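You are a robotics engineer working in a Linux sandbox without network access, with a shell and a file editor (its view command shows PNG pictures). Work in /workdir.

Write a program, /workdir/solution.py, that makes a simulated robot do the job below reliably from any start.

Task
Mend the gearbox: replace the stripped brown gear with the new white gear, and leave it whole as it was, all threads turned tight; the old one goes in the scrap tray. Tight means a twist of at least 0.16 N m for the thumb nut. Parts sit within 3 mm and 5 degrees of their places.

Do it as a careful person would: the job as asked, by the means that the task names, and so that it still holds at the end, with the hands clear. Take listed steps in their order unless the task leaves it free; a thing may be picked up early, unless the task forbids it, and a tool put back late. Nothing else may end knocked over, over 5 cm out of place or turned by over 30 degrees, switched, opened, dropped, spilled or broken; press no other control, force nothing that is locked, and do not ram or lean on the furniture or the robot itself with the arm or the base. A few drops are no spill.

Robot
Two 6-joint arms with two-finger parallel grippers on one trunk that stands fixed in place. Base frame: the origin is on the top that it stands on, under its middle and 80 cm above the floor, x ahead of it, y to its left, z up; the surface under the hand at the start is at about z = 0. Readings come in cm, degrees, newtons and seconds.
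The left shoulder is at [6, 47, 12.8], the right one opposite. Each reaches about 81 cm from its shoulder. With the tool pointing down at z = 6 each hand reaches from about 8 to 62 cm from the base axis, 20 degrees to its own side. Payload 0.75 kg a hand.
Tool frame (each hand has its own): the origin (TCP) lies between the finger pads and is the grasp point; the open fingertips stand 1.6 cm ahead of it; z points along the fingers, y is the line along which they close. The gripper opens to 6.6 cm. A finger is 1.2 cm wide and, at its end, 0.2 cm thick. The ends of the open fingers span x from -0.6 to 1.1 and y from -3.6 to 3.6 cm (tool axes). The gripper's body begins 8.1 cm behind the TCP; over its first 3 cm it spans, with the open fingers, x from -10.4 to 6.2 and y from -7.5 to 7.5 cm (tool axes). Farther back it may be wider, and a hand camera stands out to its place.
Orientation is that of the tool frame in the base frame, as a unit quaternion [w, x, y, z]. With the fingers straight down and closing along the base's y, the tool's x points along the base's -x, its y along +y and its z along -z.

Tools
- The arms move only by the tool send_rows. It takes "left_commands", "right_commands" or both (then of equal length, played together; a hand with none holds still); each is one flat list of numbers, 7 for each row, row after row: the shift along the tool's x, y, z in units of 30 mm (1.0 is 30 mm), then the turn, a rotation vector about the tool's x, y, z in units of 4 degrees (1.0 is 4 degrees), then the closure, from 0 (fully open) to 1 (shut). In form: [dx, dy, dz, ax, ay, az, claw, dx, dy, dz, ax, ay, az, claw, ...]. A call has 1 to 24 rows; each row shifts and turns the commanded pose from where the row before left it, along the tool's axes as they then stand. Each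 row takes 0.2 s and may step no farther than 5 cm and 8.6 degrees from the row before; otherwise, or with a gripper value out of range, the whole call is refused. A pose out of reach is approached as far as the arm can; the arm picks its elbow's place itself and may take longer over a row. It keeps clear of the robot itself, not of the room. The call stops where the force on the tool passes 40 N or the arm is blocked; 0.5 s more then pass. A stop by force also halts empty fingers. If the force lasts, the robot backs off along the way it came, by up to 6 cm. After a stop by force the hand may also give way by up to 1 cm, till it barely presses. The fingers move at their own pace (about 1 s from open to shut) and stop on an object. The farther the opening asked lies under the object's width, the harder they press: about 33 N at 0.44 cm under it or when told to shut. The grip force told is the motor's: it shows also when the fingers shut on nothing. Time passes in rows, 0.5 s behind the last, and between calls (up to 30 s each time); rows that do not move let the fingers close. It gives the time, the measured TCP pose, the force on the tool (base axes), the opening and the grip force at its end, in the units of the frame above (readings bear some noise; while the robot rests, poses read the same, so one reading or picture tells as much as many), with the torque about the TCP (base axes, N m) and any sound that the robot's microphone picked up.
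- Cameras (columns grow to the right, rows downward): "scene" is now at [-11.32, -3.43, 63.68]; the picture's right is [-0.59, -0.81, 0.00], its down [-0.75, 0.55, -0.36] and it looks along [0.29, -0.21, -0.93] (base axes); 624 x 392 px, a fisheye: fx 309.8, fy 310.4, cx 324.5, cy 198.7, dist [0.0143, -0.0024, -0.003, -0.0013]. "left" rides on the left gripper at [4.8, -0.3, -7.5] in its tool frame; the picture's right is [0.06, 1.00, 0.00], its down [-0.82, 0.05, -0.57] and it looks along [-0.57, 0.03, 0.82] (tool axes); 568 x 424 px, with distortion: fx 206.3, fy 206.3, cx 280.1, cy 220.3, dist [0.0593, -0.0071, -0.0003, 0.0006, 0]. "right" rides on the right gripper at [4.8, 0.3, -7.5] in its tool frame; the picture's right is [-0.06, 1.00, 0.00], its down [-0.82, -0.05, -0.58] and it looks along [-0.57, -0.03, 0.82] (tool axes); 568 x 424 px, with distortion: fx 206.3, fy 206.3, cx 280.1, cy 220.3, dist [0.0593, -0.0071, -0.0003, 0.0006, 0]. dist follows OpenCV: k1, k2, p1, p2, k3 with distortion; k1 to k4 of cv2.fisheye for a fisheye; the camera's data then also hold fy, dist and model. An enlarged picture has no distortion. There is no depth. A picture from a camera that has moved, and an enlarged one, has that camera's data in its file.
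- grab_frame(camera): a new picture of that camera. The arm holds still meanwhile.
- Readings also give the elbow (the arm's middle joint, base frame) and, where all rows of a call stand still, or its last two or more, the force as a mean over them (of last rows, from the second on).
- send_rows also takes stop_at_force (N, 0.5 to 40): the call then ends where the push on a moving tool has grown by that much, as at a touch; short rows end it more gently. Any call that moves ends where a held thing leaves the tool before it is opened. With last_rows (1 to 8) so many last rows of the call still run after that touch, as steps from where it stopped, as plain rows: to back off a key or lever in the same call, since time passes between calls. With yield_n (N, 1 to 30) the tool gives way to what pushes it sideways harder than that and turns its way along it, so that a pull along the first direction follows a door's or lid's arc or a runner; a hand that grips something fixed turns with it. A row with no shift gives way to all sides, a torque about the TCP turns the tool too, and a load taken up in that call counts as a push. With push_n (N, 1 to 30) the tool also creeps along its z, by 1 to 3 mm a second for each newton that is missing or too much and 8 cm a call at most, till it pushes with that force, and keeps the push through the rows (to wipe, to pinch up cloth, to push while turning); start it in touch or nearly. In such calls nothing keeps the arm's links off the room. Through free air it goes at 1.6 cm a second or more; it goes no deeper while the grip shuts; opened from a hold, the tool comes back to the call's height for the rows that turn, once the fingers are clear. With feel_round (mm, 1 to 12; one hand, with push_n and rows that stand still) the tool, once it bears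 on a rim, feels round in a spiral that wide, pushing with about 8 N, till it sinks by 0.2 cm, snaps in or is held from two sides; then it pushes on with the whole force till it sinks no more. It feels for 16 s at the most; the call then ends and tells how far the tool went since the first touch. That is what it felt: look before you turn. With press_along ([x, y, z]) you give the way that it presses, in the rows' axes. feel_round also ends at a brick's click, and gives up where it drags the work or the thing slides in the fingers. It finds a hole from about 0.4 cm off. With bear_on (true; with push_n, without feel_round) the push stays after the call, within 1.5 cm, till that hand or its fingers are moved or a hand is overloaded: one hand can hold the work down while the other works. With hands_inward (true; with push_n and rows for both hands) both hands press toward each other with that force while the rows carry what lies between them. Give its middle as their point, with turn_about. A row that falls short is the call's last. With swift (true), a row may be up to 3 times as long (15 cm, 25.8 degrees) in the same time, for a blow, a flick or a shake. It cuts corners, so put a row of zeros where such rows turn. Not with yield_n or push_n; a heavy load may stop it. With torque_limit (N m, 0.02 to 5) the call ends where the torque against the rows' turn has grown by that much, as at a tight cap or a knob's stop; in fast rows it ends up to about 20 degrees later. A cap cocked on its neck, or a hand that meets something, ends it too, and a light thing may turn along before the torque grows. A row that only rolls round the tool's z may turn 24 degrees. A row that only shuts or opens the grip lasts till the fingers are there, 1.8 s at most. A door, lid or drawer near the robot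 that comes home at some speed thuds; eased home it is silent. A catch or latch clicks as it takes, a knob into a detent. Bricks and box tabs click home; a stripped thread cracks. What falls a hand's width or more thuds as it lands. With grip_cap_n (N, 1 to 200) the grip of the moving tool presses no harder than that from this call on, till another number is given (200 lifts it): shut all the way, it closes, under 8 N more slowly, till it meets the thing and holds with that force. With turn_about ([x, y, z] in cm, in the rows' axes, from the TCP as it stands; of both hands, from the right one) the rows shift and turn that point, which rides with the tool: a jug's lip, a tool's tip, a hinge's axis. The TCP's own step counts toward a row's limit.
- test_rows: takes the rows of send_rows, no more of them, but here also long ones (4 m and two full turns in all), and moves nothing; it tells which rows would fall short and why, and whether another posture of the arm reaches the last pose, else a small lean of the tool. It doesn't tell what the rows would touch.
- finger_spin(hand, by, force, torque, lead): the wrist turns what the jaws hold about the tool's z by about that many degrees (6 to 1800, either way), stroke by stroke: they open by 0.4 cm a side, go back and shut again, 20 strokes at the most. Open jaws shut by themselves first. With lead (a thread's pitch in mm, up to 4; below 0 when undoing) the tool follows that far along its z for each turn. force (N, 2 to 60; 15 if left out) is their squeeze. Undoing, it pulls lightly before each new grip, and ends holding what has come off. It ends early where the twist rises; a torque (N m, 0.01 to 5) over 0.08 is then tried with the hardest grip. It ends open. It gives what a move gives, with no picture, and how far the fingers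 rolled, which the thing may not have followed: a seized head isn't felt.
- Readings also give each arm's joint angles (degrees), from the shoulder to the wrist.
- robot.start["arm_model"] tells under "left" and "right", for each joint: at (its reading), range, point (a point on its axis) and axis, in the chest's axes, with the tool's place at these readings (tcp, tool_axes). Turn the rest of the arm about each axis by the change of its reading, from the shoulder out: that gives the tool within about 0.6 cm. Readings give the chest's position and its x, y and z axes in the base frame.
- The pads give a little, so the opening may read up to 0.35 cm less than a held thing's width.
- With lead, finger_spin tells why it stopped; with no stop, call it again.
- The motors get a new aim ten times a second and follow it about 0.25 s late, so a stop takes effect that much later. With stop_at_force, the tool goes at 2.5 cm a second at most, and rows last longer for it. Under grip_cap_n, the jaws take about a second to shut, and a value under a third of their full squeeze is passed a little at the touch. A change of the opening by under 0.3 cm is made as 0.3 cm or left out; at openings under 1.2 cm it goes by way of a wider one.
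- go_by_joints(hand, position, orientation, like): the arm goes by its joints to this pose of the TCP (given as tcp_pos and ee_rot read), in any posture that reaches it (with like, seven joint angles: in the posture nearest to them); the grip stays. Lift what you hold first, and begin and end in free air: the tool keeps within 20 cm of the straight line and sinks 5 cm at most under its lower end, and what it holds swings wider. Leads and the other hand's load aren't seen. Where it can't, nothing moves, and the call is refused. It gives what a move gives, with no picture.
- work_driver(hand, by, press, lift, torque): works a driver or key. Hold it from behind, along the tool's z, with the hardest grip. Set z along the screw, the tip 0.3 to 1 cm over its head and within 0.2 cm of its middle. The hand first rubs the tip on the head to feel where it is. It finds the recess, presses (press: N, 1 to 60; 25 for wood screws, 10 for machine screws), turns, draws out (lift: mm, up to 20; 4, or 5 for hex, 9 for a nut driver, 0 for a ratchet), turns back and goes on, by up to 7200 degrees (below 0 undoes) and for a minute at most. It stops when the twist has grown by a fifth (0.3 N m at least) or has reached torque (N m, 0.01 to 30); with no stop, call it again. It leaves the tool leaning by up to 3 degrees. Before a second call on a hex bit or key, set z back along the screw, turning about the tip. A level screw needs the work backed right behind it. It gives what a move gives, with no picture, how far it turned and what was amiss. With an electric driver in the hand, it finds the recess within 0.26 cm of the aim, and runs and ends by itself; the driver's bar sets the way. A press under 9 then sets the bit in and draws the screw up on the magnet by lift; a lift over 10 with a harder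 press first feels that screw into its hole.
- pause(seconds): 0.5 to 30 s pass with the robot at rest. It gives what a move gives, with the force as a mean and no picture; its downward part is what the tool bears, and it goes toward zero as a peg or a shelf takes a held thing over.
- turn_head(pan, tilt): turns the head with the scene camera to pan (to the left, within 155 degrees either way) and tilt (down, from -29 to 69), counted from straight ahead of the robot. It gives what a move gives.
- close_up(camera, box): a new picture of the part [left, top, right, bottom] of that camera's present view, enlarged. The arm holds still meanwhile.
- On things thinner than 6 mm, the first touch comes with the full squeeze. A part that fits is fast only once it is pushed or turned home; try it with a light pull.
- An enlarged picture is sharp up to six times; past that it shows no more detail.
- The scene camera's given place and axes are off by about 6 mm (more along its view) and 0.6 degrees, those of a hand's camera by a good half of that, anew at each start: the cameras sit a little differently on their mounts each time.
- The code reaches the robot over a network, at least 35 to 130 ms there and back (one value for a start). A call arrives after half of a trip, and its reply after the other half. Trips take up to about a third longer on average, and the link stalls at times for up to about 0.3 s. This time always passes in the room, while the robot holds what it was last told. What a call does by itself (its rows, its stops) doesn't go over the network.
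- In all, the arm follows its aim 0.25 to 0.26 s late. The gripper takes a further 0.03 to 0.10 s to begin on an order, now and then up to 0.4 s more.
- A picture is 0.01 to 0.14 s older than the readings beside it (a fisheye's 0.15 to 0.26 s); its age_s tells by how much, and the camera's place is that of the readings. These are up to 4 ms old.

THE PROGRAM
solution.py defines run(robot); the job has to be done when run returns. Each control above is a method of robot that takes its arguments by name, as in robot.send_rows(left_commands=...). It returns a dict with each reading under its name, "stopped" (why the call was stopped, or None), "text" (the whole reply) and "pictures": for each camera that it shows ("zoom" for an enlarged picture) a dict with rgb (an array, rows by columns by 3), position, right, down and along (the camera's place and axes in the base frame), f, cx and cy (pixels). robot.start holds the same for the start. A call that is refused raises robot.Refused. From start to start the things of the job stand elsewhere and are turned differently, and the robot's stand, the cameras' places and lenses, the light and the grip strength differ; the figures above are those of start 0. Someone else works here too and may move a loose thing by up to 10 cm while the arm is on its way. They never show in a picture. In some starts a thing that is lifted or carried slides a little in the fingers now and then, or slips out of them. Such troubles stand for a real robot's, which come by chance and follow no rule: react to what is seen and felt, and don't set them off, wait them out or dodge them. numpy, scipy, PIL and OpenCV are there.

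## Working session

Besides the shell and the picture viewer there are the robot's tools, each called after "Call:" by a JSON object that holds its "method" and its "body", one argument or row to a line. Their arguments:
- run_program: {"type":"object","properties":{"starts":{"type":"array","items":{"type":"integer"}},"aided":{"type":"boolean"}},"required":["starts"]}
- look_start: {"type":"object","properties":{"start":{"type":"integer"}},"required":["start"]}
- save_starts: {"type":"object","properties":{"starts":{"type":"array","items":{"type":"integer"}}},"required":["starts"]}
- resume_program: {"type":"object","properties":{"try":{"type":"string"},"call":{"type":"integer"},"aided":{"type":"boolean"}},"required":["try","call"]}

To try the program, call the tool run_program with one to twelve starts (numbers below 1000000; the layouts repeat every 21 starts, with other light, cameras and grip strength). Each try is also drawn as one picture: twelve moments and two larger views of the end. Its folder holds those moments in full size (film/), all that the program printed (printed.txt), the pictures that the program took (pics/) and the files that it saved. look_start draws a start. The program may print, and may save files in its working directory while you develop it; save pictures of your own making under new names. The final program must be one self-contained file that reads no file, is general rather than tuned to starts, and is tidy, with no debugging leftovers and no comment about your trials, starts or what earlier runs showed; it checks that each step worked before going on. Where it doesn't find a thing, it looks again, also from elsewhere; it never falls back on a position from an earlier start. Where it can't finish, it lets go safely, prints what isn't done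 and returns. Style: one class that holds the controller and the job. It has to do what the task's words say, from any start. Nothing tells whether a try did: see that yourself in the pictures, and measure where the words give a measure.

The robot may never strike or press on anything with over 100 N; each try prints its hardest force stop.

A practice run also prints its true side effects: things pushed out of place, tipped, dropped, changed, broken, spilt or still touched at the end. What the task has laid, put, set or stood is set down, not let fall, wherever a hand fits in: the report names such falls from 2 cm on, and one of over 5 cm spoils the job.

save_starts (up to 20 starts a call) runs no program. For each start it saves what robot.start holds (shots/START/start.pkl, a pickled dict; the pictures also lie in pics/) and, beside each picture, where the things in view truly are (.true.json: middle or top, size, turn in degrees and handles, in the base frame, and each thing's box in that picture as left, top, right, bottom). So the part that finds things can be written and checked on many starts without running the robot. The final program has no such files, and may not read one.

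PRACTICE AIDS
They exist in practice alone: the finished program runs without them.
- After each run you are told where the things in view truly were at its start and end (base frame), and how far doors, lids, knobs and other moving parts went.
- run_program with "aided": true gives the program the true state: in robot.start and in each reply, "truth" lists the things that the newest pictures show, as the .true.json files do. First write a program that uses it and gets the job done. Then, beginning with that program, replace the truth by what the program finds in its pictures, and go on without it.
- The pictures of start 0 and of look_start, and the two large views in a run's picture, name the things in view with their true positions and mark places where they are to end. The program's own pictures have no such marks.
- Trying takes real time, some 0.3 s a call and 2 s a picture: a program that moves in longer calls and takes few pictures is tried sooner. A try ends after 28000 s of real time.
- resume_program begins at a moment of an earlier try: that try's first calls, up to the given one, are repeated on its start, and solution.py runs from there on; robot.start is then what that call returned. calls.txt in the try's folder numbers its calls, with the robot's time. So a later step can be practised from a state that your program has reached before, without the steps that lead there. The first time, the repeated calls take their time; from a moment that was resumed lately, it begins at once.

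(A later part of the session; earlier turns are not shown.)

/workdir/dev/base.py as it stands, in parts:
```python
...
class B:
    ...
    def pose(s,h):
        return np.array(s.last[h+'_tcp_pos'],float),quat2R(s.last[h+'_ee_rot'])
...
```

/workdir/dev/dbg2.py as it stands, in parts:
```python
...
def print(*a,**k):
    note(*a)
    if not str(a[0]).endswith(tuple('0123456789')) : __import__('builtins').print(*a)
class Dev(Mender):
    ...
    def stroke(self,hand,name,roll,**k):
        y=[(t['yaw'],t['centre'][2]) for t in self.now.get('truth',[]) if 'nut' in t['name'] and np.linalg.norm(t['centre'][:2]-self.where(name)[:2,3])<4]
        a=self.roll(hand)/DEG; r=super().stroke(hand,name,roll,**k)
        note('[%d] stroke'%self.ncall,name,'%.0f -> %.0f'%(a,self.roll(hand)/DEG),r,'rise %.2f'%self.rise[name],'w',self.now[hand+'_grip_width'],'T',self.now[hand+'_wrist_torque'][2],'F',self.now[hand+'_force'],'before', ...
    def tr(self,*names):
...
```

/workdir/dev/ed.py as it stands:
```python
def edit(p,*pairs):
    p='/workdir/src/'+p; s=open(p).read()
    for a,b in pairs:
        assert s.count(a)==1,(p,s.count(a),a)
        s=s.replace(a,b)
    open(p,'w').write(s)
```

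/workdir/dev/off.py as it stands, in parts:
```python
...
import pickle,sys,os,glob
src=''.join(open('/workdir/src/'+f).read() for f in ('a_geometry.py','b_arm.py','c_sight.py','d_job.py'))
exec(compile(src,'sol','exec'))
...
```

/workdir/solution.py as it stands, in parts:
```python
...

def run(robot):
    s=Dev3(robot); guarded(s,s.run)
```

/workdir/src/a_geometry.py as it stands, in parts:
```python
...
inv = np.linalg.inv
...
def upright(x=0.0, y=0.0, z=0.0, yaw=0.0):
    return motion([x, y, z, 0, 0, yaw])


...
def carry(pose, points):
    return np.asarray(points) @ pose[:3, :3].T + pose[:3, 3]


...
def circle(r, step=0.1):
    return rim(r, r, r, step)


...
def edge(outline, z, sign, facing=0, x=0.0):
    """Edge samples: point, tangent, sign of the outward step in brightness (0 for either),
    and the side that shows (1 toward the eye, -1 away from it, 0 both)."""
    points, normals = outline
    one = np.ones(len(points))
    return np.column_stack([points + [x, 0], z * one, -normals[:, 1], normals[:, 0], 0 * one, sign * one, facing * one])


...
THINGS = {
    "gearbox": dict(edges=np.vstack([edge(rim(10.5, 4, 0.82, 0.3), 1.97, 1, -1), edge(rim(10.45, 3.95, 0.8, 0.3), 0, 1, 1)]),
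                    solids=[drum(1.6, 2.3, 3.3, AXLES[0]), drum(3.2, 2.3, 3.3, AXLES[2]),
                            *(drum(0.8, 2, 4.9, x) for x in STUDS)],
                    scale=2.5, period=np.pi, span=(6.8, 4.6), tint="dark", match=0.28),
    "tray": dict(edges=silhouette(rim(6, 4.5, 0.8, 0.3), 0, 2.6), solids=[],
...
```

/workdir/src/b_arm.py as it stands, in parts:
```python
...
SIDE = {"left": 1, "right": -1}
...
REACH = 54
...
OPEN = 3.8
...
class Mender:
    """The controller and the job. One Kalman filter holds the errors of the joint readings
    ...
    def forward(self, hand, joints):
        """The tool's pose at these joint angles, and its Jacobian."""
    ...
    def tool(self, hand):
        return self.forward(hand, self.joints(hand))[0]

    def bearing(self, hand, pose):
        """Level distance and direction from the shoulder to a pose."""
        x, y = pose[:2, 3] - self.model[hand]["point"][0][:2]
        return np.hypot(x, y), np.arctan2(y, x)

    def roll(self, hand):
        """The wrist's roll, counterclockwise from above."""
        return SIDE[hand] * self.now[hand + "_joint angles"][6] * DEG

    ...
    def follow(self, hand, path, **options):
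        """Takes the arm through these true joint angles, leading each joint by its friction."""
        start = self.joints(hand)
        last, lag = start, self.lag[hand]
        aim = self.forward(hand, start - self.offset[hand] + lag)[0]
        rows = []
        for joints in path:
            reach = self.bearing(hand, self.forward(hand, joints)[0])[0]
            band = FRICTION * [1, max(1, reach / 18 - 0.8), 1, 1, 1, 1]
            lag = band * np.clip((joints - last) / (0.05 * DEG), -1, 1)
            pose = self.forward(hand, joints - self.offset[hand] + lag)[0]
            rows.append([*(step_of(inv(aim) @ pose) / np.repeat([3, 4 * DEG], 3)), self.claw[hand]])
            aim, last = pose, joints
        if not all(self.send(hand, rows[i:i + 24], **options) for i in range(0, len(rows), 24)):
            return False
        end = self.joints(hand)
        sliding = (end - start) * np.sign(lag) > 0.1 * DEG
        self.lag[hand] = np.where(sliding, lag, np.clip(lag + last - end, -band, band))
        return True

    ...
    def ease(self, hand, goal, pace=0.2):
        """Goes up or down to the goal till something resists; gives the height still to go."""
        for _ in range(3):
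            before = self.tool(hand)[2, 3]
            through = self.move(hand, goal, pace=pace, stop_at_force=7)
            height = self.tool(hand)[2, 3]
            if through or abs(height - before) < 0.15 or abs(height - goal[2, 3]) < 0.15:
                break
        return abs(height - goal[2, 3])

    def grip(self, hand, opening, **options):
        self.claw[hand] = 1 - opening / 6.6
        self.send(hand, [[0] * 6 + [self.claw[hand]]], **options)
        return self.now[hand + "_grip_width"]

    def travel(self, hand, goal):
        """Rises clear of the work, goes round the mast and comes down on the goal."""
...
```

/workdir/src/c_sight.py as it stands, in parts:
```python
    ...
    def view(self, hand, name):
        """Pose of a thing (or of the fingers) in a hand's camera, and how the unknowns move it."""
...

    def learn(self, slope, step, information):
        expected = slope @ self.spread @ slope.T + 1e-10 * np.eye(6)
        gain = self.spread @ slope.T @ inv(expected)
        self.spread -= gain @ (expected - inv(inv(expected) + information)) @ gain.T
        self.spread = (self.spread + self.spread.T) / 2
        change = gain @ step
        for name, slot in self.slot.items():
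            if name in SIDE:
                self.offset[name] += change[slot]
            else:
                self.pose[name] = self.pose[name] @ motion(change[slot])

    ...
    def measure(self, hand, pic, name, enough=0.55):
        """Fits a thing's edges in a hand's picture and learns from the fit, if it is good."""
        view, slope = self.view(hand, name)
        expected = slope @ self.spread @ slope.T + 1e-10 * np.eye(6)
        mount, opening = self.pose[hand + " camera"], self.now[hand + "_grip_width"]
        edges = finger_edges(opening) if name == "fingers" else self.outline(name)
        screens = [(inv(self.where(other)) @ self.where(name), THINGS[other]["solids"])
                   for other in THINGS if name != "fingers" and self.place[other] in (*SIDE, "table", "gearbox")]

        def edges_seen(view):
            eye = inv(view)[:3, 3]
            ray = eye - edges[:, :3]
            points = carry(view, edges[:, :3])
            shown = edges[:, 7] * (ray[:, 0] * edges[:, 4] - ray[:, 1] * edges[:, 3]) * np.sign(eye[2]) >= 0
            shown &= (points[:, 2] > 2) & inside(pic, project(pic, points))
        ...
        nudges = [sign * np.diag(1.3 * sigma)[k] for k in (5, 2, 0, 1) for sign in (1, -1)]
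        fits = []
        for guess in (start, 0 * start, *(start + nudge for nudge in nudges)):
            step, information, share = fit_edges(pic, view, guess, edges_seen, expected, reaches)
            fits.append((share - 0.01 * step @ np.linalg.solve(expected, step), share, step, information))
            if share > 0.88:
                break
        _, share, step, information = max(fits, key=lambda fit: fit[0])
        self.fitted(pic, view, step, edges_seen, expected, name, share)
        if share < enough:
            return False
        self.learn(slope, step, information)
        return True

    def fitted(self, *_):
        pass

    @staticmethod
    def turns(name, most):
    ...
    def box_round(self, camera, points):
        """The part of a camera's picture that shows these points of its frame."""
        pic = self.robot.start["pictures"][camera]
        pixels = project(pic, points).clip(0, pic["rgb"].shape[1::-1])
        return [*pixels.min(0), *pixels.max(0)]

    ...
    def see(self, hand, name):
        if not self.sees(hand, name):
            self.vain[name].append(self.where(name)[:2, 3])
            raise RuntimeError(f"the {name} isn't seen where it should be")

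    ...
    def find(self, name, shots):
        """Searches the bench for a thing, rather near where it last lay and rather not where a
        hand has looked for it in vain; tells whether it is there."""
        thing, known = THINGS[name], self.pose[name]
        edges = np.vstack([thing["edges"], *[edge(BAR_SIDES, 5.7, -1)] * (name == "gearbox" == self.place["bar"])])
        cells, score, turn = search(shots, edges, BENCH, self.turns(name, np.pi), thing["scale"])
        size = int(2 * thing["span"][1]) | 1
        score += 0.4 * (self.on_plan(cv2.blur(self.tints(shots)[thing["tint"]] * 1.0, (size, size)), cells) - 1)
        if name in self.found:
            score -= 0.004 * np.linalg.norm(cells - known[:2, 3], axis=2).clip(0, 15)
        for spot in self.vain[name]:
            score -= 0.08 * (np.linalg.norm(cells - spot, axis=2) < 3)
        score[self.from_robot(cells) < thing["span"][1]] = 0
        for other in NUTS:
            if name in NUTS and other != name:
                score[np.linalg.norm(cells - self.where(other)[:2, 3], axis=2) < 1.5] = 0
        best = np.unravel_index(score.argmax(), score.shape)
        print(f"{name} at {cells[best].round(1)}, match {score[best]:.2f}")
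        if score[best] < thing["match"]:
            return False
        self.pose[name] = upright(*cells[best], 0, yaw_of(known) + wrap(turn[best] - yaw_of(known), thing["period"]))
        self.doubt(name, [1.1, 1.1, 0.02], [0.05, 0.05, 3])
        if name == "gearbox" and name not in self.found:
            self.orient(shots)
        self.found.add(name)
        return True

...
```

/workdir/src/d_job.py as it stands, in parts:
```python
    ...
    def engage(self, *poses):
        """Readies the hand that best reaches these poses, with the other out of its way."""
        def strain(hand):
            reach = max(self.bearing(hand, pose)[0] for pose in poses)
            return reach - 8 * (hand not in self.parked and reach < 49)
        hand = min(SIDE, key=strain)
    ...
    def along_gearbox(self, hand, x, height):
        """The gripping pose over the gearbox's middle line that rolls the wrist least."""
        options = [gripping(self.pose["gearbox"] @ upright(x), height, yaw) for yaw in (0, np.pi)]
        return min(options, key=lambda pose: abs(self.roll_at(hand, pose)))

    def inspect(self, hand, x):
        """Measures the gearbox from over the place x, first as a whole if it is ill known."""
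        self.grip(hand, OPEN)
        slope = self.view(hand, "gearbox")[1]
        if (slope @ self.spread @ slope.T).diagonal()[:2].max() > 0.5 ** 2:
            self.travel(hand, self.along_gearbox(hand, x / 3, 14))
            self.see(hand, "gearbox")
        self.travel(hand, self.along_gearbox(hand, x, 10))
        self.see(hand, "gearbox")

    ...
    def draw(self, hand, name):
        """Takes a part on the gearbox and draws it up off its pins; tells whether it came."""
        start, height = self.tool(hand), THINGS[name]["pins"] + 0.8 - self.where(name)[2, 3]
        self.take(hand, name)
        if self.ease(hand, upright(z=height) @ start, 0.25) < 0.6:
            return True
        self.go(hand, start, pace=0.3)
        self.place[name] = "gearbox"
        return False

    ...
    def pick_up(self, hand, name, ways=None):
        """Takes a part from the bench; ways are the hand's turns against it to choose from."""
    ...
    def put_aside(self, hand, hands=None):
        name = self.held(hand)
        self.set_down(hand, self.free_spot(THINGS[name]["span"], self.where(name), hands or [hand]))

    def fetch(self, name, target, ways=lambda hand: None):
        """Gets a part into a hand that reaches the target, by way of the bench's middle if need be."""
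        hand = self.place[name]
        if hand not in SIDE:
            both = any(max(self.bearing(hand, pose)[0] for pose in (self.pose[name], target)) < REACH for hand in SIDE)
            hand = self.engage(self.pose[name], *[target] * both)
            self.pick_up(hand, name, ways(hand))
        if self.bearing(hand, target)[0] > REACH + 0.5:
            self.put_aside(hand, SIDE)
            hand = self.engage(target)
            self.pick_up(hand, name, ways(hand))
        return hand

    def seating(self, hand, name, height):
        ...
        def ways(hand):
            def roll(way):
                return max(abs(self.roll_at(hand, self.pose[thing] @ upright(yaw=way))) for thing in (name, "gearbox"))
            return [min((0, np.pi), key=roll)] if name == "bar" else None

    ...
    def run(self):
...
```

```bash
cd /workdir; python3 - <<'EOF'
exec(open('/workdir/dev/ed.py').read())
edit('d_job.py',
 ('''    def inspect(self, hand, x):
        """Measures the gearbox from over the place x, first as a whole if it is ill known."""
        self.grip(hand, OPEN)
        slope = self.view(hand, "gearbox")[1]
        if (slope @ self.spread @ slope.T).diagonal()[:2].max() > 0.5 ** 2:
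            self.travel(hand, self.along_gearbox(hand, x / 3, 14))
            self.see(hand, "gearbox")
        self.travel''','''    def overview(self, hand, x):
        """Measures the gearbox as a whole, unless the hand knows well where it is."""
        self.grip(hand, OPEN)
        if self.vagueness(hand, "gearbox") > 0.5:
            self.travel(hand, self.along_gearbox(hand, x / 3, 14))
            self.see(hand, "gearbox")

    def inspect(self, hand, x):
        """Measures the gearbox from over the place x."""
        self.overview(hand, x)
        self.travel'''),
 ('upright(z=height) @ start, 0.25) < 0.6:','upright(z=height) @ start, 0.25) < min(1.1, height / 2):'),
 ('''        hand = self.place[name]
        if hand not in SIDE:
            both = any(max(self.bearing(hand, pose)[0] for pose in (self.pose[name], target)) < REACH for hand in SIDE)
            hand = self.engage(self.pose[name], *[target] * both)
            self.pick_up(hand, name, ways(hand))
        if self.bearing(hand, target)[0] > REACH + 0.5:
            self.put_aside(hand, SIDE)
            hand = self.engage(target)
            self.pick_up(hand, name, ways(hand))
        return hand
''','''        for _ in range(3):
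            hand = self.place[name]
            if hand not in SIDE:
                direct = min(self.stretch(hand, self.pose[name], target) for hand in SIDE) < REACH
                hand = self.engage(self.pose[name], *[target] * direct)
                if direct and name != "brown gear":
                    self.overview(hand, THINGS[name]["seat"][0])
                self.pick_up(hand, name, ways(hand))
            if self.stretch(hand, target) < REACH + 1:
                return hand
            self.put_aside(hand, SIDE)
        raise RuntimeError(f"no hand can bring the {name} to its place")
'''),
 ('''            reach = max(self.bearing(hand, pose)[0] for pose in poses)
''','''            reach = self.stretch(hand, *poses)
'''))
edit('b_arm.py',
 ('''    def roll(self, hand):''','''    def stretch(self, hand, *poses):
        """How far the arm has to reach for the farthest of these poses."""
        return max(self.bearing(hand, pose)[0] for pose in poses)

    def roll(self, hand):'''),
 ('reach = self.bearing(hand, self.forward(hand, joints)[0])[0]','reach = self.stretch(hand, self.forward(hand, joints)[0])'))
edit('c_sight.py',
 ('''    def learn(self''','''    def vagueness(self, hand, name):
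        """How far a thing's place may be off, sideways, as a hand's camera would see it."""
        slope = self.view(hand, name)[1]
        return np.sqrt((slope @ self.spread @ slope.T).diagonal()[:2].max())

    def learn(self'''),
 ('''        view, slope = self.view(hand, name)
        radius += 0.8 + 2 * np.sqrt((slope @ self.spread @ slope.T).diagonal()[:2].max())
        ring = edge(circle(radius, 1), 1, 0)[:, :3]
        box = self.box_round(hand, carry(view, ring))
''','''        ring = edge(circle(radius + 0.8 + 2 * self.vagueness(hand, name), 1), 1, 0)[:, :3]
        box = self.box_round(hand, carry(self.view(hand, name)[0], ring))
'''))
s=open('/workdir/dev/dbg2.py').read()
s=s.replace("'rise %.2f'%self.rise[name],","'rise %.2f'%self.rise[name],'tip %.2f'%((inv(self.pose['gearbox'])@self.tool(hand))[2,3]-7.3),")
open('/workdir/dev/dbg2.py','w').write(s)
EOF
cat > mkfinal.sh <<'EOF'
#!/bin/sh
cd /workdir
python3 - <<'PY'
import re
s=''.join(open('/workdir/src/'+f).read() for f in ('a_geometry.py','b_arm.py','c_sight.py','d_job.py'))
for a in ('        self.fitted(pic, view, step, edges_seen, expected, name, share)\n','    def fitted(self, *_):\n        pass\n\n','        print(f"{name} at {cells[best].round(1)}, match {score[best]:.2f}")\n'):
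    assert s.count(a)==1,a
    s=s.replace(a,'')
s+='\n\ndef run(robot):\n    Mender(robot).run()\n'
open('/workdir/solution.py','w').write(s)
PY
python3 -m py_compile solution.py
EOF
chmod +x mkfinal.sh; ./mkfinal.sh; wc solution.py
```

```text
 1185  6945 57296 solution.py
```

Call:
{"method": "run_program", "body": {
  "starts": [101,102,103,104,105,106,107,108,109,110]
}}

```text
start 101: the program crashed; ended at 311 s after 217 calls; force stops 0; side effects: none; picture: runs/023_start101/film.png
truly, at the start (base frame, cm): gearbox base middle [14.1, -21.5, 3.4], turned -104.0 degrees; brass pinion middle [15.5, -16.3, 3.5], turned -104.0 degrees; white gear middle [21.2, 14.2, 1.2], turned -99.0 degrees; black output wheel middle [13.2, -25.2, 3.5], turned -104.0 degrees; bearing bar middle [14.1, -21.5, 5.3], turned -104.0 degrees; thumb nut middle [16.3, -13.0, 6.4], turned -104.0 degrees; thumb nut middle [11.9, -30.1, 6.4], turned -104.0 degrees; stripped brown gear middle [14.5, -20.0, 3.5], turned -97.0 degrees; scrap tray top [0.0, -21.0, 0.4], turned -90.0 degrees; spray bottle trigger middle [38.7, -49.1, 22.5], turned to -0.0 degrees (shut 0.0, open 20.0); dowel pin middle [41.6, 39.1, 2.9], turned -90.0 degrees; dowel pin middle [36.4, 39.1, 2.9], turned -90.0 degrees; dowel pin middle [41.6, 33.9, 2.9], turned -90.0 degrees; dowel pin middle [36.4, 33.9, 2.9], turned -90.0 degrees; pin stand middle [39.0, 36.5, 0.9], turned -90.0 degrees; spray bottle middle [40.0, -52.5, 13.5], turned -70.0 degrees
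truly, at the end (base frame, cm): gearbox base middle [14.1, -21.5, 3.4], turned -104.0 degrees; brass pinion middle [15.5, -16.3, 3.5], turned -104.0 degrees; white gear middle [21.2, 14.2, 1.2], turned -99.0 degrees; black output wheel middle [13.2, -25.2, 3.5], turned -104.0 degrees; bearing bar middle [25.4, -21.1, 0.4], turned -76.0 degrees; thumb nut middle [22.6, -7.9, 0.7], turned -140.0 degrees; thumb nut middle [23.6, -27.9, 0.7], turned -154.0 degrees; stripped brown gear middle [0.0, -21.1, 1.6], turned -74.0 degrees; scrap tray top [0.0, -21.0, 0.4], turned -90.0 degrees; scrap tray middle [0.0, -21.0, 1.3], turned -90.0 degrees; dowel pin middle [36.4, 33.9, 2.9], turned -90.0 degrees; dowel pin middle [36.4, 39.1, 2.9], turned -90.0 degrees; pin stand middle [39.0, 36.5, 0.9], turned -90.0 degrees; dowel pin middle [41.6, 33.9, 2.9], turned -90.0 degrees; dowel pin middle [41.6, 39.1, 2.9], turned -90.0 degrees; usb stick middle [34.0, 20.0, 0.4], turned -94.0 degrees
truly, parts that move: spray bottle trigger turns from 0 (shut) to 20 (open) degrees: -0 at the start, -0 to -0 on the way, -0 at the end; bench scale tare button slides from 0 (shut) to 2 (open) mm: -0 at the start, -0 to -0 on the way, -0 at the end
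Traceback (most recent call last):
  File "solution.py", line 1185, in run
    Mender(robot).run()
    ~~~~~~~~~~~~~~~~~^^
  File "solution.py", line 1177, in run
    if not self.attempt(step, name):
           ~~~~~~~~~~~~^^^^^^^^^^^^
  File "solution.py", line 1166, in attempt
    step(name)
    ~~~~^^^^^^
  File "solution.py", line 1130, in fit
    hand = self.fetch(name, self.pose["gearbox"] @ self.seat(name), ways)
  File "solution.py", line 976, in fetch
    hand = self.engage(self.pose[name], *[target] * direct)
                                         ~~~~~~~~~^~~~~~~~
TypeError: can't multiply sequence by non-int of type 'numpy.bool'

start 102: the program crashed; ended at 310 s after 212 calls; force stops 0; side effects: none; picture: runs/023_start102/film.png
truly, at the start (base frame, cm): gearbox base middle [22.8, -16.6, 3.4], turned -95.0 degrees; brass pinion middle [23.2, -11.1, 3.5], turned -95.0 degrees; white gear middle [6.0, 19.7, 1.2], turned -130.0 degrees; black output wheel middle [22.5, -20.4, 3.5], turned -95.0 degrees; bearing bar middle [22.8, -16.6, 5.3], turned -95.0 degrees; thumb nut middle [23.5, -7.8, 6.4], turned -95.0 degrees; thumb nut middle [22.1, -25.3, 6.4], turned -95.0 degrees; stripped brown gear middle [22.9, -15.0, 3.5], turned -87.0 degrees; scrap tray top [0.0, -21.0, 0.4], turned -90.0 degrees; spray bottle trigger middle [38.7, -49.1, 22.5], turned to -0.0 degrees (shut 0.0, open 20.0); dowel pin middle [41.6, 39.1, 2.9], turned -90.0 degrees; dowel pin middle [36.4, 39.1, 2.9], turned -90.0 degrees; dowel pin middle [41.6, 33.9, 2.9], turned -90.0 degrees; dowel pin middle [36.4, 33.9, 2.9], turned -90.0 degrees; pin stand middle [39.0, 36.5, 0.9], turned -90.0 degrees; spray bottle middle [40.0, -52.5, 13.5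], turned -70.0 degrees
truly, at the end (base frame, cm): gearbox base middle [22.8, -16.6, 3.4], turned -95.0 degrees; brass pinion middle [23.3, -11.1, 3.5], turned -92.0 degrees; white gear middle [6.0, 19.7, 1.2], turned -130.0 degrees; black output wheel middle [22.5, -20.4, 3.5], turned -93.0 degrees; bearing bar middle [11.3, -19.4, 0.4], turned -75.0 degrees; thumb nut middle [13.6, -8.1, 0.7], turned -115.0 degrees; thumb nut middle [24.3, -34.3, 0.7], turned -143.0 degrees; stripped brown gear middle [0.6, -21.2, 1.6], turned -76.0 degrees; scrap tray top [0.0, -21.0, 0.4], turned -90.0 degrees; scrap tray middle [0.0, -21.0, 1.3], turned -90.0 degrees; dowel pin middle [36.4, 33.9, 2.9], turned -90.0 degrees; dowel pin middle [36.4, 39.1, 2.9], turned -90.0 degrees; pin stand middle [39.0, 36.5, 0.9], turned -90.0 degrees; dowel pin middle [41.6, 33.9, 2.9], turned -90.0 degrees; dowel pin middle [41.6, 39.1, 2.9], turned -90.0 degrees; usb stick middle [34.0, 20.0, 0.4], turned -94.0 degrees
truly, parts that move: spray bottle trigger turns from 0 (shut) to 20 (open) degrees: -0 at the start, -0 to -0 on the way, -0 at the end; bench scale tare button slides from 0 (shut) to 2 (open) mm: -0 at the start, -0 to -0 on the way, -0 at the end
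Traceback (most recent call last):
  File "solution.py", line 1185, in run
    Mender(robot).run()
    ~~~~~~~~~~~~~~~~~^^
  File "solution.py", line 1177, in run
    if not self.attempt(step, name):
           ~~~~~~~~~~~~^^^^^^^^^^^^
  File "solution.py", line 1166, in attempt
    step(name)
    ~~~~^^^^^^
  File "solution.py", line 1130, in fit
    hand = self.fetch(name, self.pose["gearbox"] @ self.seat(name), ways)
  File "solution.py", line 976, in fetch
    hand = self.engage(self.pose[name], *[target] * direct)
                                         ~~~~~~~~~^~~~~~~~
TypeError: can't multiply sequence by non-int of type 'numpy.bool'

start 103: the program crashed; ended at 311 s after 220 calls; force stops 0; side effects: none; picture: runs/023_start103/film.png
truly, at the start (base frame, cm): gearbox base middle [18.3, -12.7, 3.4], turned -51.0 degrees; white gear middle [8.6, 7.6, 1.2], turned 146.0 degrees; black output wheel middle [20.7, -15.7, 3.5], turned -51.0 degrees; bearing bar middle [18.3, -12.7, 5.3], turned -51.0 degrees; thumb nut middle [12.8, -5.8, 6.4], turned -51.0 degrees; thumb nut middle [23.8, -19.6, 6.4], turned -51.0 degrees; stripped brown gear middle [17.3, -11.4, 3.5], turned -44.0 degrees; scrap tray top [0.0, -21.0, 0.4], turned -90.0 degrees; spray bottle trigger middle [38.7, -49.1, 22.5], turned to -0.0 degrees (shut 0.0, open 20.0); spray bottle middle [40.0, -52.5, 13.5], turned -70.0 degrees; dowel pin middle [41.6, 39.1, 2.9], turned -90.0 degrees; dowel pin middle [36.4, 39.1, 2.9], turned -90.0 degrees; dowel pin middle [41.6, 33.9, 2.9], turned -90.0 degrees; dowel pin middle [36.4, 33.9, 2.9], turned -90.0 degrees; pin stand middle [39.0, 36.5, 0.9], turned -90.0 degrees; steel parts dish middle [39.0, -29.0,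 2.1], turned -90.0 degrees
truly, at the end (base frame, cm): gearbox base middle [18.3, -12.7, 3.4], turned -51.0 degrees; brass pinion middle [14.9, -8.4, 3.5], turned -51.0 degrees; white gear middle [8.6, 7.6, 1.2], turned 146.0 degrees; black output wheel middle [20.7, -15.7, 3.5], turned -51.0 degrees; bearing bar middle [22.7, -1.5, 0.4], turned -61.0 degrees; thumb nut middle [11.6, -20.3, 0.7], turned -97.0 degrees; thumb nut middle [24.6, -27.3, 0.7], turned -99.0 degrees; stripped brown gear middle [0.1, -21.1, 1.6], turned -75.0 degrees; scrap tray top [0.0, -21.0, 0.4], turned -90.0 degrees; scrap tray middle [0.0, -21.0, 1.3], turned -90.0 degrees; dowel pin middle [36.4, 33.9, 2.9], turned -90.0 degrees; dowel pin middle [36.4, 39.1, 2.9], turned -90.0 degrees; pin stand middle [39.0, 36.5, 0.9], turned -90.0 degrees; dowel pin middle [41.6, 33.9, 2.9], turned -90.0 degrees; dowel pin middle [41.6, 39.1, 2.9], turned -90.0 degrees; usb stick middle [34.0, 20.0, 0.4], turned -94.0 degrees
truly, parts that move: spray bottle trigger turns from 0 (shut) to 20 (open) degrees: -0 at the start, -0 to -0 on the way, -0 at the end; index table disc turns from 0 (shut) to 360 (open) degrees: 0 at the start, 0 to 0 on the way, 0 at the end; bench scale tare button slides from 0 (shut) to 2 (open) mm: -0 at the start, -0 to -0 on the way, -0 at the end
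Traceback (most recent call last):
  File "solution.py", line 1185, in run
    Mender(robot).run()
    ~~~~~~~~~~~~~~~~~^^
  File "solution.py", line 1177, in run
    if not self.attempt(step, name):
           ~~~~~~~~~~~~^^^^^^^^^^^^
  File "solution.py", line 1166, in attempt
    step(name)
    ~~~~^^^^^^
  File "solution.py", line 1130, in fit
    hand = self.fetch(name, self.pose["gearbox"] @ self.seat(name), ways)
  File "solution.py", line 976, in fetch
    hand = self.engage(self.pose[name], *[target] * direct)
                                         ~~~~~~~~~^~~~~~~~
TypeError: can't multiply sequence by non-int of type 'numpy.bool'

start 104: the program crashed; ended at 312 s after 218 calls; force stops 0; side effects: none; picture: runs/023_start104/film.png
truly, at the start (base frame, cm): gearbox base middle [15.1, -9.4, 3.4], turned -72.0 degrees; brass pinion middle [13.4, -4.2, 3.5], turned -72.0 degrees; white gear middle [21.7, 14.9, 1.2], turned -66.0 degrees; black output wheel middle [16.3, -13.0, 3.5], turned -72.0 degrees; bearing bar middle [15.1, -9.4, 5.3], turned -72.0 degrees; thumb nut middle [12.4, -1.0, 6.4], turned -72.0 degrees; thumb nut middle [17.9, -17.8, 6.4], turned -72.0 degrees; stripped brown gear middle [14.6, -7.9, 3.5], turned -64.0 degrees; scrap tray top [0.0, -21.0, 0.4], turned -90.0 degrees; dowel pin middle [41.6, 39.1, 2.9], turned -90.0 degrees; dowel pin middle [36.4, 39.1, 2.9], turned -90.0 degrees; dowel pin middle [41.6, 33.9, 2.9], turned -90.0 degrees; dowel pin middle [36.4, 33.9, 2.9], turned -90.0 degrees; pin stand middle [39.0, 36.5, 0.9], turned -90.0 degrees; spray bottle trigger middle [38.7, -49.1, 22.5], turned to -0.0 degrees (shut 0.0, open 20.0); steel parts dish middle [39.0, -29.0, 2.1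], turned -90.0 degrees
truly, at the end (base frame, cm): gearbox base middle [15.1, -9.4, 3.4], turned -72.0 degrees; brass pinion middle [13.4, -4.2, 3.5], turned -72.0 degrees; white gear middle [21.7, 14.9, 1.2], turned -66.0 degrees; black output wheel middle [16.3, -13.0, 3.5], turned -72.0 degrees; bearing bar middle [9.4, -22.8, 0.4], turned -75.0 degrees; thumb nut middle [24.8, -7.9, 0.7], turned -129.0 degrees; thumb nut middle [20.6, -24.8, 0.7], turned -115.0 degrees; stripped brown gear middle [-0.6, -21.2, 1.6], turned -74.0 degrees; scrap tray top [0.0, -21.0, 0.4], turned -90.0 degrees; scrap tray middle [0.0, -21.0, 1.3], turned -90.0 degrees; dowel pin middle [36.4, 33.9, 2.9], turned -90.0 degrees; dowel pin middle [36.4, 39.1, 2.9], turned -90.0 degrees; pin stand middle [39.0, 36.5, 0.9], turned -90.0 degrees; dowel pin middle [41.6, 33.9, 2.9], turned -90.0 degrees; dowel pin middle [41.6, 39.1, 2.9], turned -90.0 degrees; usb stick middle [34.0, 20.0, 0.4], turned -94.0 degrees
truly, parts that move: spray bottle trigger turns from 0 (shut) to 20 (open) degrees: -0 at the start, -0 to -0 on the way, -0 at the end; bench scale tare button slides from 0 (shut) to 2 (open) mm: -0 at the start, -0 to -0 on the way, -0 at the end
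Traceback (most recent call last):
  File "solution.py", line 1185, in run
    Mender(robot).run()
    ~~~~~~~~~~~~~~~~~^^
  File "solution.py", line 1177, in run
    if not self.attempt(step, name):
           ~~~~~~~~~~~~^^^^^^^^^^^^
  File "solution.py", line 1166, in attempt
    step(name)
    ~~~~^^^^^^
  File "solution.py", line 1130, in fit
    hand = self.fetch(name, self.pose["gearbox"] @ self.seat(name), ways)
  File "solution.py", line 976, in fetch
    hand = self.engage(self.pose[name], *[target] * direct)
                                         ~~~~~~~~~^~~~~~~~
TypeError: can't multiply sequence by non-int of type 'numpy.bool'

start 105: the program crashed; ended at 340 s after 231 calls; force stops 0; side effects: none; picture: runs/023_start105/film.png
truly, at the start (base frame, cm): gearbox base middle [19.4, -9.4, 3.4], turned -101.0 degrees; brass pinion middle [20.5, -4.1, 3.5], turned -101.0 degrees; white gear middle [15.1, 19.3, 1.2], turned 13.0 degrees; black output wheel middle [18.7, -13.1, 3.5], turned -101.0 degrees; bearing bar middle [19.4, -9.4, 5.3], turned -101.0 degrees; thumb nut middle [21.2, -0.8, 6.4], turned -101.0 degrees; thumb nut middle [17.7, -18.0, 6.4], turned -101.0 degrees; stripped brown gear middle [19.7, -7.8, 3.5], turned -94.0 degrees; scrap tray top [0.0, -21.0, 0.4], turned -90.0 degrees; spray bottle trigger middle [38.7, -49.1, 22.5], turned to -0.0 degrees (shut 0.0, open 20.0); dowel pin middle [41.6, 39.1, 2.9], turned -90.0 degrees; dowel pin middle [36.4, 39.1, 2.9], turned -90.0 degrees; dowel pin middle [41.6, 33.9, 2.9], turned -90.0 degrees; dowel pin middle [36.4, 33.9, 2.9], turned -90.0 degrees; pin stand middle [39.0, 36.5, 0.9], turned -90.0 degrees; spray bottle middle [40.0, -52.5, 13.5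], turned -70.0 degrees
truly, at the end (base frame, cm): gearbox base middle [19.4, -9.4, 3.4], turned -101.0 degrees; brass pinion middle [20.5, -4.1, 3.5], turned -101.0 degrees; white gear middle [15.1, 19.3, 1.2], turned 13.0 degrees; black output wheel middle [18.7, -13.1, 3.5], turned -101.0 degrees; bearing bar middle [26.7, -23.4, 0.4], turned -91.0 degrees; thumb nut middle [8.9, -10.9, 0.7], turned -139.0 degrees; thumb nut middle [14.7, -25.1, 0.7], turned -129.0 degrees; stripped brown gear middle [0.0, -20.9, 1.6], turned -74.0 degrees; scrap tray top [0.0, -21.0, 0.4], turned -90.0 degrees; scrap tray middle [0.0, -21.0, 1.3], turned -90.0 degrees; dowel pin middle [36.4, 33.9, 2.9], turned -90.0 degrees; dowel pin middle [36.4, 39.1, 2.9], turned -90.0 degrees; pin stand middle [39.0, 36.5, 0.9], turned -90.0 degrees; dowel pin middle [41.6, 33.9, 2.9], turned -90.0 degrees; dowel pin middle [41.6, 39.1, 2.9], turned -90.0 degrees; usb stick middle [34.0, 20.0, 0.4], turned -94.0 degrees
truly, parts that move: spray bottle trigger turns from 0 (shut) to 20 (open) degrees: -0 at the start, -0 to -0 on the way, -0 at the end; bench scale tare button slides from 0 (shut) to 2 (open) mm: -0 at the start, -0 to -0 on the way, -0 at the end
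Trouble: the bar slipped out of the fingers.
Traceback (most recent call last):
  File "solution.py", line 1185, in run
    Mender(robot).run()
    ~~~~~~~~~~~~~~~~~^^
  File "solution.py", line 1177, in run
    if not self.attempt(step, name):
           ~~~~~~~~~~~~^^^^^^^^^^^^
  File "solution.py", line 1166, in attempt
    step(name)
    ~~~~^^^^^^
  File "solution.py", line 1130, in fit
    hand = self.fetch(name, self.pose["gearbox"] @ self.seat(name), ways)
  File "solution.py", line 976, in fetch
    hand = self.engage(self.pose[name], *[target] * direct)
                                         ~~~~~~~~~^~~~~~~~
TypeError: can't multiply sequence by non-int of type 'numpy.bool'

start 106: the program crashed; ended at 311 s after 216 calls; force stops 0; side effects: none; picture: runs/023_start106/film.png
truly, at the start (base frame, cm): gearbox base middle [18.0, -4.0, 3.4], turned -110.0 degrees; brass pinion middle [19.8, 1.1, 3.5], turned -110.0 degrees; white gear middle [3.7, -12.4, 1.2], turned -106.0 degrees; black output wheel middle [16.7, -7.6, 3.5], turned -110.0 degrees; bearing bar middle [18.0, -4.0, 5.3], turned -110.0 degrees; thumb nut middle [20.9, 4.3, 6.4], turned -110.0 degrees; thumb nut middle [15.0, -12.3, 6.4], turned -110.0 degrees; stripped brown gear middle [18.5, -2.5, 3.5], turned -102.0 degrees; scrap tray top [14.0, -30.2, 0.4], turned 80.0 degrees; bench scale tare button middle [33.9, -35.5, 1.9], slid to -0.0 (shut 0.0, open 0.2); steel parts dish middle [39.0, -49.0, 2.1], turned -90.0 degrees; spray bottle trigger middle [38.7, -69.1, 22.5], turned to -0.0 degrees (shut 0.0, open 20.0); bench scale middle [42.5, -30.0, 0.9], turned -90.0 degrees; spray bottle middle [40.0, -72.5, 13.5], turned -70.0 degrees; dowel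 pin middle [41.6, 19.1, 2.9], turned -90.0 degrees; dowel pin middle [36.4, 19.1, 2.9], turned -90.0 degrees
truly, at the end (base frame, cm): gearbox base middle [18.0, -4.0, 3.4], turned -110.0 degrees; brass pinion middle [19.8, 1.1, 3.5], turned -110.0 degrees; white gear middle [3.7, -12.4, 1.2], turned -106.0 degrees; black output wheel middle [16.7, -7.6, 3.5], turned -110.0 degrees; bearing bar middle [26.0, -16.8, 0.4], turned -90.0 degrees; thumb nut middle [27.9, 10.8, 0.7], turned -131.0 degrees; thumb nut middle [10.1, -17.8, 0.7], turned -138.0 degrees; stripped brown gear middle [14.2, -30.3, 1.6], turned -114.0 degrees; scrap tray top [14.0, -30.2, 0.4], turned 80.0 degrees; scrap tray middle [14.0, -30.2, 1.3], turned 80.0 degrees; dowel pin middle [36.4, 19.1, 2.9], turned -90.0 degrees; bench scale middle [42.5, -30.0, 0.9], turned -90.0 degrees; usb stick middle [34.5, -10.5, 0.4], turned -87.0 degrees; dowel pin middle [41.6, 19.1, 2.9], turned -90.0 degrees; dowel pin middle [36.4, 13.9, 2.9], turned -90.0 degrees; pin stand middle [39.0, 16.5, 0.9], turned -90.0 degrees
truly, parts that move: bench scale tare button slides from 0 (shut) to 2 (open) mm: -0 at the start, -0 to -0 on the way, -0 at the end; spray bottle trigger turns from 0 (shut) to 20 (open) degrees: -0 at the start, -0 to -0 on the way, -0 at the end
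Traceback (most recent call last):
  File "solution.py", line 1185, in run
    Mender(robot).run()
    ~~~~~~~~~~~~~~~~~^^
  File "solution.py", line 1177, in run
    if not self.attempt(step, name):
           ~~~~~~~~~~~~^^^^^^^^^^^^
  File "solution.py", line 1166, in attempt
    step(name)
    ~~~~^^^^^^
  File "solution.py", line 1130, in fit
    hand = self.fetch(name, self.pose["gearbox"] @ self.seat(name), ways)
  File "solution.py", line 976, in fetch
    hand = self.engage(self.pose[name], *[target] * direct)
                                         ~~~~~~~~~^~~~~~~~
TypeError: can't multiply sequence by non-int of type 'numpy.bool'

start 107: the program crashed; ended at 330 s after 226 calls; force stops 0; side effects: none; picture: runs/023_start107/film.png
truly, at the start (base frame, cm): gearbox base middle [17.4, 6.3, 3.4], turned -49.0 degrees; brass pinion middle [13.8, 10.4, 3.5], turned -49.0 degrees; white gear middle [4.7, 22.7, 1.2], turned -62.0 degrees; black output wheel middle [19.9, 3.5, 3.5], turned -49.0 degrees; bearing bar middle [17.4, 6.3, 5.3], turned -49.0 degrees; thumb nut middle [11.5, 12.9, 6.4], turned -49.0 degrees; thumb nut middle [23.2, -0.3, 6.4], turned -49.0 degrees; stripped brown gear middle [16.3, 7.5, 3.5], turned -41.0 degrees; scrap tray top [10.6, -19.9, 0.4], turned -109.0 degrees; dowel pin middle [36.4, 33.9, 2.9], turned -90.0 degrees; dowel pin middle [41.6, 33.9, 2.9], turned -90.0 degrees; dowel pin middle [36.4, 39.1, 2.9], turned -90.0 degrees; dowel pin middle [41.6, 39.1, 2.9], turned -90.0 degrees; usb stick middle [34.5, 9.5, 0.4], turned -87.0 degrees; pin stand middle [39.0, 36.5, 0.9], turned -90.0 degrees; bench scale tare button middle [33.9, -15.5, 1.9], slid to -0.0 (shut 0.0, open 0.2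)
truly, at the end (base frame, cm): gearbox base middle [17.4, 6.3, 3.4], turned -49.0 degrees; brass pinion middle [13.8, 10.4, 3.5], turned -48.0 degrees; white gear middle [4.7, 22.7, 1.2], turned -62.0 degrees; black output wheel middle [19.9, 3.5, 3.5], turned -48.0 degrees; bearing bar middle [22.2, 15.7, 0.4], turned -45.0 degrees; thumb nut middle [3.0, 13.8, 0.7], turned -114.0 degrees; thumb nut middle [26.2, -8.0, 0.7], turned -93.0 degrees; stripped brown gear middle [13.0, -5.3, 1.2], turned -77.0 degrees; scrap tray top [10.6, -19.9, 0.4], turned -109.0 degrees; scrap tray middle [10.6, -19.9, 1.3], turned -109.0 degrees; bench scale tare button middle [33.9, -15.5, 1.9], slid to -0.0 (shut 0.0, open 0.2); sponge middle [26.0, -52.0, 1.6]; steel parts dish middle [39.0, -29.0, 2.1], turned -90.0 degrees; usb stick middle [34.5, 9.5, 0.4], turned -87.0 degrees; spray bottle middle [40.0, -52.5, 13.5], turned -70.0 degrees; bench scale middle [42.5, -10.0, 0.9], turned -90.0 degrees
truly, parts that move: bench scale tare button slides from 0 (shut) to 2 (open) mm: -0 at the start, -0 to -0 on the way, -0 at the end; spray bottle trigger turns from 0 (shut) to 20 (open) degrees: -0 at the start, -0 to -0 on the way, -0 at the end
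Traceback (most recent call last):
  File "solution.py", line 1185, in run
    Mender(robot).run()
    ~~~~~~~~~~~~~~~~~^^
  File "solution.py", line 1177, in run
    if not self.attempt(step, name):
           ~~~~~~~~~~~~^^^^^^^^^^^^
  File "solution.py", line 1166, in attempt
    step(name)
    ~~~~^^^^^^
  File "solution.py", line 1115, in scrap
    hand = self.fetch(name, self.pose["tray"])
  File "solution.py", line 976, in fetch
    hand = self.engage(self.pose[name], *[target] * direct)
                                         ~~~~~~~~~^~~~~~~~
TypeError: can't multiply sequence by non-int of type 'numpy.bool'

start 108: the program crashed; ended at 333 s after 240 calls; force stops 0; side effects: none; picture: runs/023_start108/film.png
truly, at the start (base frame, cm): gearbox base middle [18.6, 5.0, 3.4], turned -71.0 degrees; brass pinion middle [16.8, 10.1, 3.5], turned -71.0 degrees; white gear middle [6.3, 26.6, 1.2], turned 45.0 degrees; black output wheel middle [19.9, 1.4, 3.5], turned -71.0 degrees; bearing bar middle [18.6, 5.0, 5.3], turned -71.0 degrees; thumb nut middle [15.7, 13.3, 6.4], turned -71.0 degrees; thumb nut middle [21.5, -3.4, 6.4], turned -71.0 degrees; stripped brown gear middle [18.1, 6.5, 3.5], turned -63.0 degrees; scrap tray top [0.0, -16.0, 0.4], turned -90.0 degrees; bench scale tare button middle [33.9, -10.5, 1.9], slid to -0.0 (shut 0.0, open 0.2); bench scale middle [42.5, -5.0, 0.9], turned -90.0 degrees; usb stick middle [34.0, 25.0, 0.4], turned -94.0 degrees; usb stick middle [39.5, 24.5, 0.4], turned -85.0 degrees; usb stick middle [34.5, 14.5, 0.4], turned -87.0 degrees; dowel pin middle [36.4, 38.9, 2.9], turned -90.0 degrees; usb stick middle [40.0, 15.0, 0.4], turned -96.0 degrees
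truly, at the end (base frame, cm): gearbox base middle [18.6, 5.0, 3.4], turned -71.0 degrees; brass pinion middle [16.8, 10.1, 3.5], turned -71.0 degrees; white gear middle [6.3, 26.6, 1.2], turned 45.0 degrees; black output wheel middle [19.9, 1.4, 3.5], turned -71.0 degrees; bearing bar middle [24.2, 16.8, 0.4], turned -75.0 degrees; thumb nut middle [15.2, 20.9, 0.7], turned -111.0 degrees; thumb nut middle [21.2, -11.0, 0.7], turned -102.0 degrees; stripped brown gear middle [11.4, -6.2, 1.2], turned -45.0 degrees; scrap tray top [0.0, -16.0, 0.4], turned -90.0 degrees; scrap tray middle [0.0, -16.0, 1.3], turned -90.0 degrees; spray bottle trigger middle [38.7, -44.1, 22.5], turned to -0.0 degrees (shut 0.0, open 20.0); sponge middle [26.0, -47.0, 1.6]; bench scale tare button middle [33.9, -10.5, 1.9], slid to -0.0 (shut 0.0, open 0.2); spray bottle middle [40.0, -47.5, 13.5], turned -70.0 degrees; steel parts dish middle [39.0, -24.0, 2.1], turned -90.0 degrees; usb stick middle [34.5, 14.5, 0.4], turned -87.0 degrees
truly, parts that move: bench scale tare button slides from 0 (shut) to 2 (open) mm: -0 at the start, -0 to -0 on the way, -0 at the end; spray bottle trigger turns from 0 (shut) to 20 (open) degrees: -0 at the start, -0 to -0 on the way, -0 at the end
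Traceback (most recent call last):
  File "solution.py", line 1185, in run
    Mender(robot).run()
    ~~~~~~~~~~~~~~~~~^^
  File "solution.py", line 1177, in run
    if not self.attempt(step, name):
           ~~~~~~~~~~~~^^^^^^^^^^^^
  File "solution.py", line 1166, in attempt
    step(name)
    ~~~~^^^^^^
  File "solution.py", line 1115, in scrap
    hand = self.fetch(name, self.pose["tray"])
  File "solution.py", line 976, in fetch
    hand = self.engage(self.pose[name], *[target] * direct)
                                         ~~~~~~~~~^~~~~~~~
TypeError: can't multiply sequence by non-int of type 'numpy.bool'

start 109: the program crashed; ended at 309 s after 209 calls; force stops 0; side effects: none; picture: runs/023_start109/film.png
truly, at the start (base frame, cm): gearbox base middle [22.5, -15.2, 3.4], turned -100.0 degrees; brass pinion middle [23.4, -9.9, 3.5], turned -100.0 degrees; white gear middle [21.1, 17.3, 1.2], turned -65.0 degrees; black output wheel middle [21.8, -19.0, 3.5], turned -100.0 degrees; bearing bar middle [22.5, -15.2, 5.3], turned -100.0 degrees; thumb nut middle [24.0, -6.6, 6.4], turned -100.0 degrees; thumb nut middle [20.9, -23.9, 6.4], turned -100.0 degrees; stripped brown gear middle [22.7, -13.6, 3.5], turned -93.0 degrees; scrap tray top [0.0, -21.0, 0.4], turned -90.0 degrees; spray bottle trigger middle [38.7, -49.1, 22.5], turned to -0.0 degrees (shut 0.0, open 20.0); spray bottle middle [40.0, -52.5, 13.5], turned -70.0 degrees; dowel pin middle [41.6, 39.1, 2.9], turned -90.0 degrees; dowel pin middle [36.4, 39.1, 2.9], turned -90.0 degrees; dowel pin middle [41.6, 33.9, 2.9], turned -90.0 degrees; sponge middle [26.0, -52.0, 1.6]; dowel pin middle [36.4, 33.9, 2.9], turned -90.0 degrees
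truly, at the end (base frame, cm): gearbox base middle [22.5, -15.2, 3.4], turned -100.0 degrees; brass pinion middle [23.4, -9.9, 3.5], turned -100.0 degrees; white gear middle [21.1, 17.3, 1.2], turned -65.0 degrees; black output wheel middle [21.8, -19.0, 3.5], turned -100.0 degrees; bearing bar middle [11.3, -20.1, 0.4], turned -75.0 degrees; thumb nut middle [13.4, -8.0, 0.7], turned -114.0 degrees; thumb nut middle [25.5, -31.9, 0.7], turned -160.0 degrees; stripped brown gear middle [0.0, -21.0, 1.6], turned -74.0 degrees; scrap tray top [0.0, -21.0, 0.4], turned -90.0 degrees; scrap tray middle [0.0, -21.0, 1.3], turned -90.0 degrees; dowel pin middle [36.4, 33.9, 2.9], turned -90.0 degrees; dowel pin middle [36.4, 39.1, 2.9], turned -90.0 degrees; pin stand middle [39.0, 36.5, 0.9], turned -90.0 degrees; dowel pin middle [41.6, 33.9, 2.9], turned -90.0 degrees; dowel pin middle [41.6, 39.1, 2.9], turned -90.0 degrees; usb stick middle [34.0, 20.0, 0.4], turned -94.0 degrees
truly, parts that move: spray bottle trigger turns from 0 (shut) to 20 (open) degrees: -0 at the start, -0 to -0 on the way, -0 at the end; bench scale tare button slides from 0 (shut) to 2 (open) mm: -0 at the start, -0 to -0 on the way, -0 at the end
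Traceback (most recent call last):
  File "solution.py", line 1185, in run
    Mender(robot).run()
    ~~~~~~~~~~~~~~~~~^^
  File "solution.py", line 1177, in run
    if not self.attempt(step, name):
           ~~~~~~~~~~~~^^^^^^^^^^^^
  File "solution.py", line 1166, in attempt
    step(name)
    ~~~~^^^^^^
  File "solution.py", line 1130, in fit
    hand = self.fetch(name, self.pose["gearbox"] @ self.seat(name), ways)
  File "solution.py", line 976, in fetch
    hand = self.engage(self.pose[name], *[target] * direct)
                                         ~~~~~~~~~^~~~~~~~
TypeError: can't multiply sequence by non-int of type 'numpy.bool'

start 110: the program crashed; ended at 299 s after 210 calls; force stops 0; side effects: none; picture: runs/023_start110/film.png
truly, at the start (base frame, cm): gearbox base middle [21.3, 9.7, 3.4], turned -85.0 degrees; brass pinion middle [20.8, 15.1, 3.5], turned -85.0 degrees; white gear middle [1.0, 17.7, 1.2], turned -66.0 degrees; black output wheel middle [21.6, 5.9, 3.5], turned -85.0 degrees; bearing bar middle [21.3, 9.7, 5.3], turned -85.0 degrees; thumb nut middle [20.5, 18.4, 6.4], turned -85.0 degrees; thumb nut middle [22.1, 0.9, 6.4], turned -85.0 degrees; stripped brown gear middle [21.1, 11.3, 3.5], turned -77.0 degrees; scrap tray top [0.0, -21.0, 0.4], turned -90.0 degrees; bench scale tare button middle [33.9, -15.5, 1.9], slid to -0.0 (shut 0.0, open 0.2); bench scale middle [42.5, -10.0, 0.9], turned -90.0 degrees; usb stick middle [34.5, 9.5, 0.4], turned -87.0 degrees; usb stick middle [40.0, 10.0, 0.4], turned -96.0 degrees; dowel pin middle [36.4, 33.9, 2.9], turned -90.0 degrees; usb stick middle [45.5, 10.0, 0.4], turned -82.0 degrees; dowel pin middle [36.4, 39.1, 2.9], turned -90.0 degrees
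truly, at the end (base frame, cm): gearbox base middle [21.3, 9.7, 3.4], turned -85.0 degrees; brass pinion middle [20.8, 15.1, 3.5], turned -85.0 degrees; white gear middle [1.0, 17.7, 1.2], turned -66.0 degrees; black output wheel middle [21.6, 5.9, 3.5], turned -85.0 degrees; bearing bar middle [11.2, 22.8, 0.4], turned -106.0 degrees; thumb nut middle [17.5, 26.1, 0.7], turned -109.0 degrees; thumb nut middle [10.5, 8.8, 0.7], turned -140.0 degrees; stripped brown gear middle [13.2, -4.1, 1.2], turned -74.0 degrees; scrap tray top [0.0, -21.0, 0.4], turned -90.0 degrees; spray bottle trigger middle [38.7, -49.1, 22.5], turned to -0.0 degrees (shut 0.0, open 20.0); scrap tray middle [0.0, -21.0, 1.3], turned -90.0 degrees; bench scale tare button middle [33.9, -15.5, 1.9], slid to -0.0 (shut 0.0, open 0.2); sponge middle [26.0, -52.0, 1.6]; steel parts dish middle [39.0, -29.0, 2.1], turned -90.0 degrees; usb stick middle [34.5, 9.5, 0.4], turned -87.0 degrees; spray bottle middle [40.0, -52.5, 13.5], turned -70.0 degrees
truly, parts that move: bench scale tare button slides from 0 (shut) to 2 (open) mm: -0 at the start, -0 to -0 on the way, -0 at the end; spray bottle trigger turns from 0 (shut) to 20 (open) degrees: -0 at the start, -0 to -0 on the way, -0 at the end
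Traceback (most recent call last):
  File "solution.py", line 1185, in run
    Mender(robot).run()
    ~~~~~~~~~~~~~~~~~^^
  File "solution.py", line 1177, in run
    if not self.attempt(step, name):
           ~~~~~~~~~~~~^^^^^^^^^^^^
  File "solution.py", line 1166, in attempt
    step(name)
    ~~~~^^^^^^
  File "solution.py", line 1115, in scrap
    hand = self.fetch(name, self.pose["tray"])
  File "solution.py", line 976, in fetch
    hand = self.engage(self.pose[name], *[target] * direct)
                                         ~~~~~~~~~^~~~~~~~
TypeError: can't multiply sequence by non-int of type 'numpy.bool'
```

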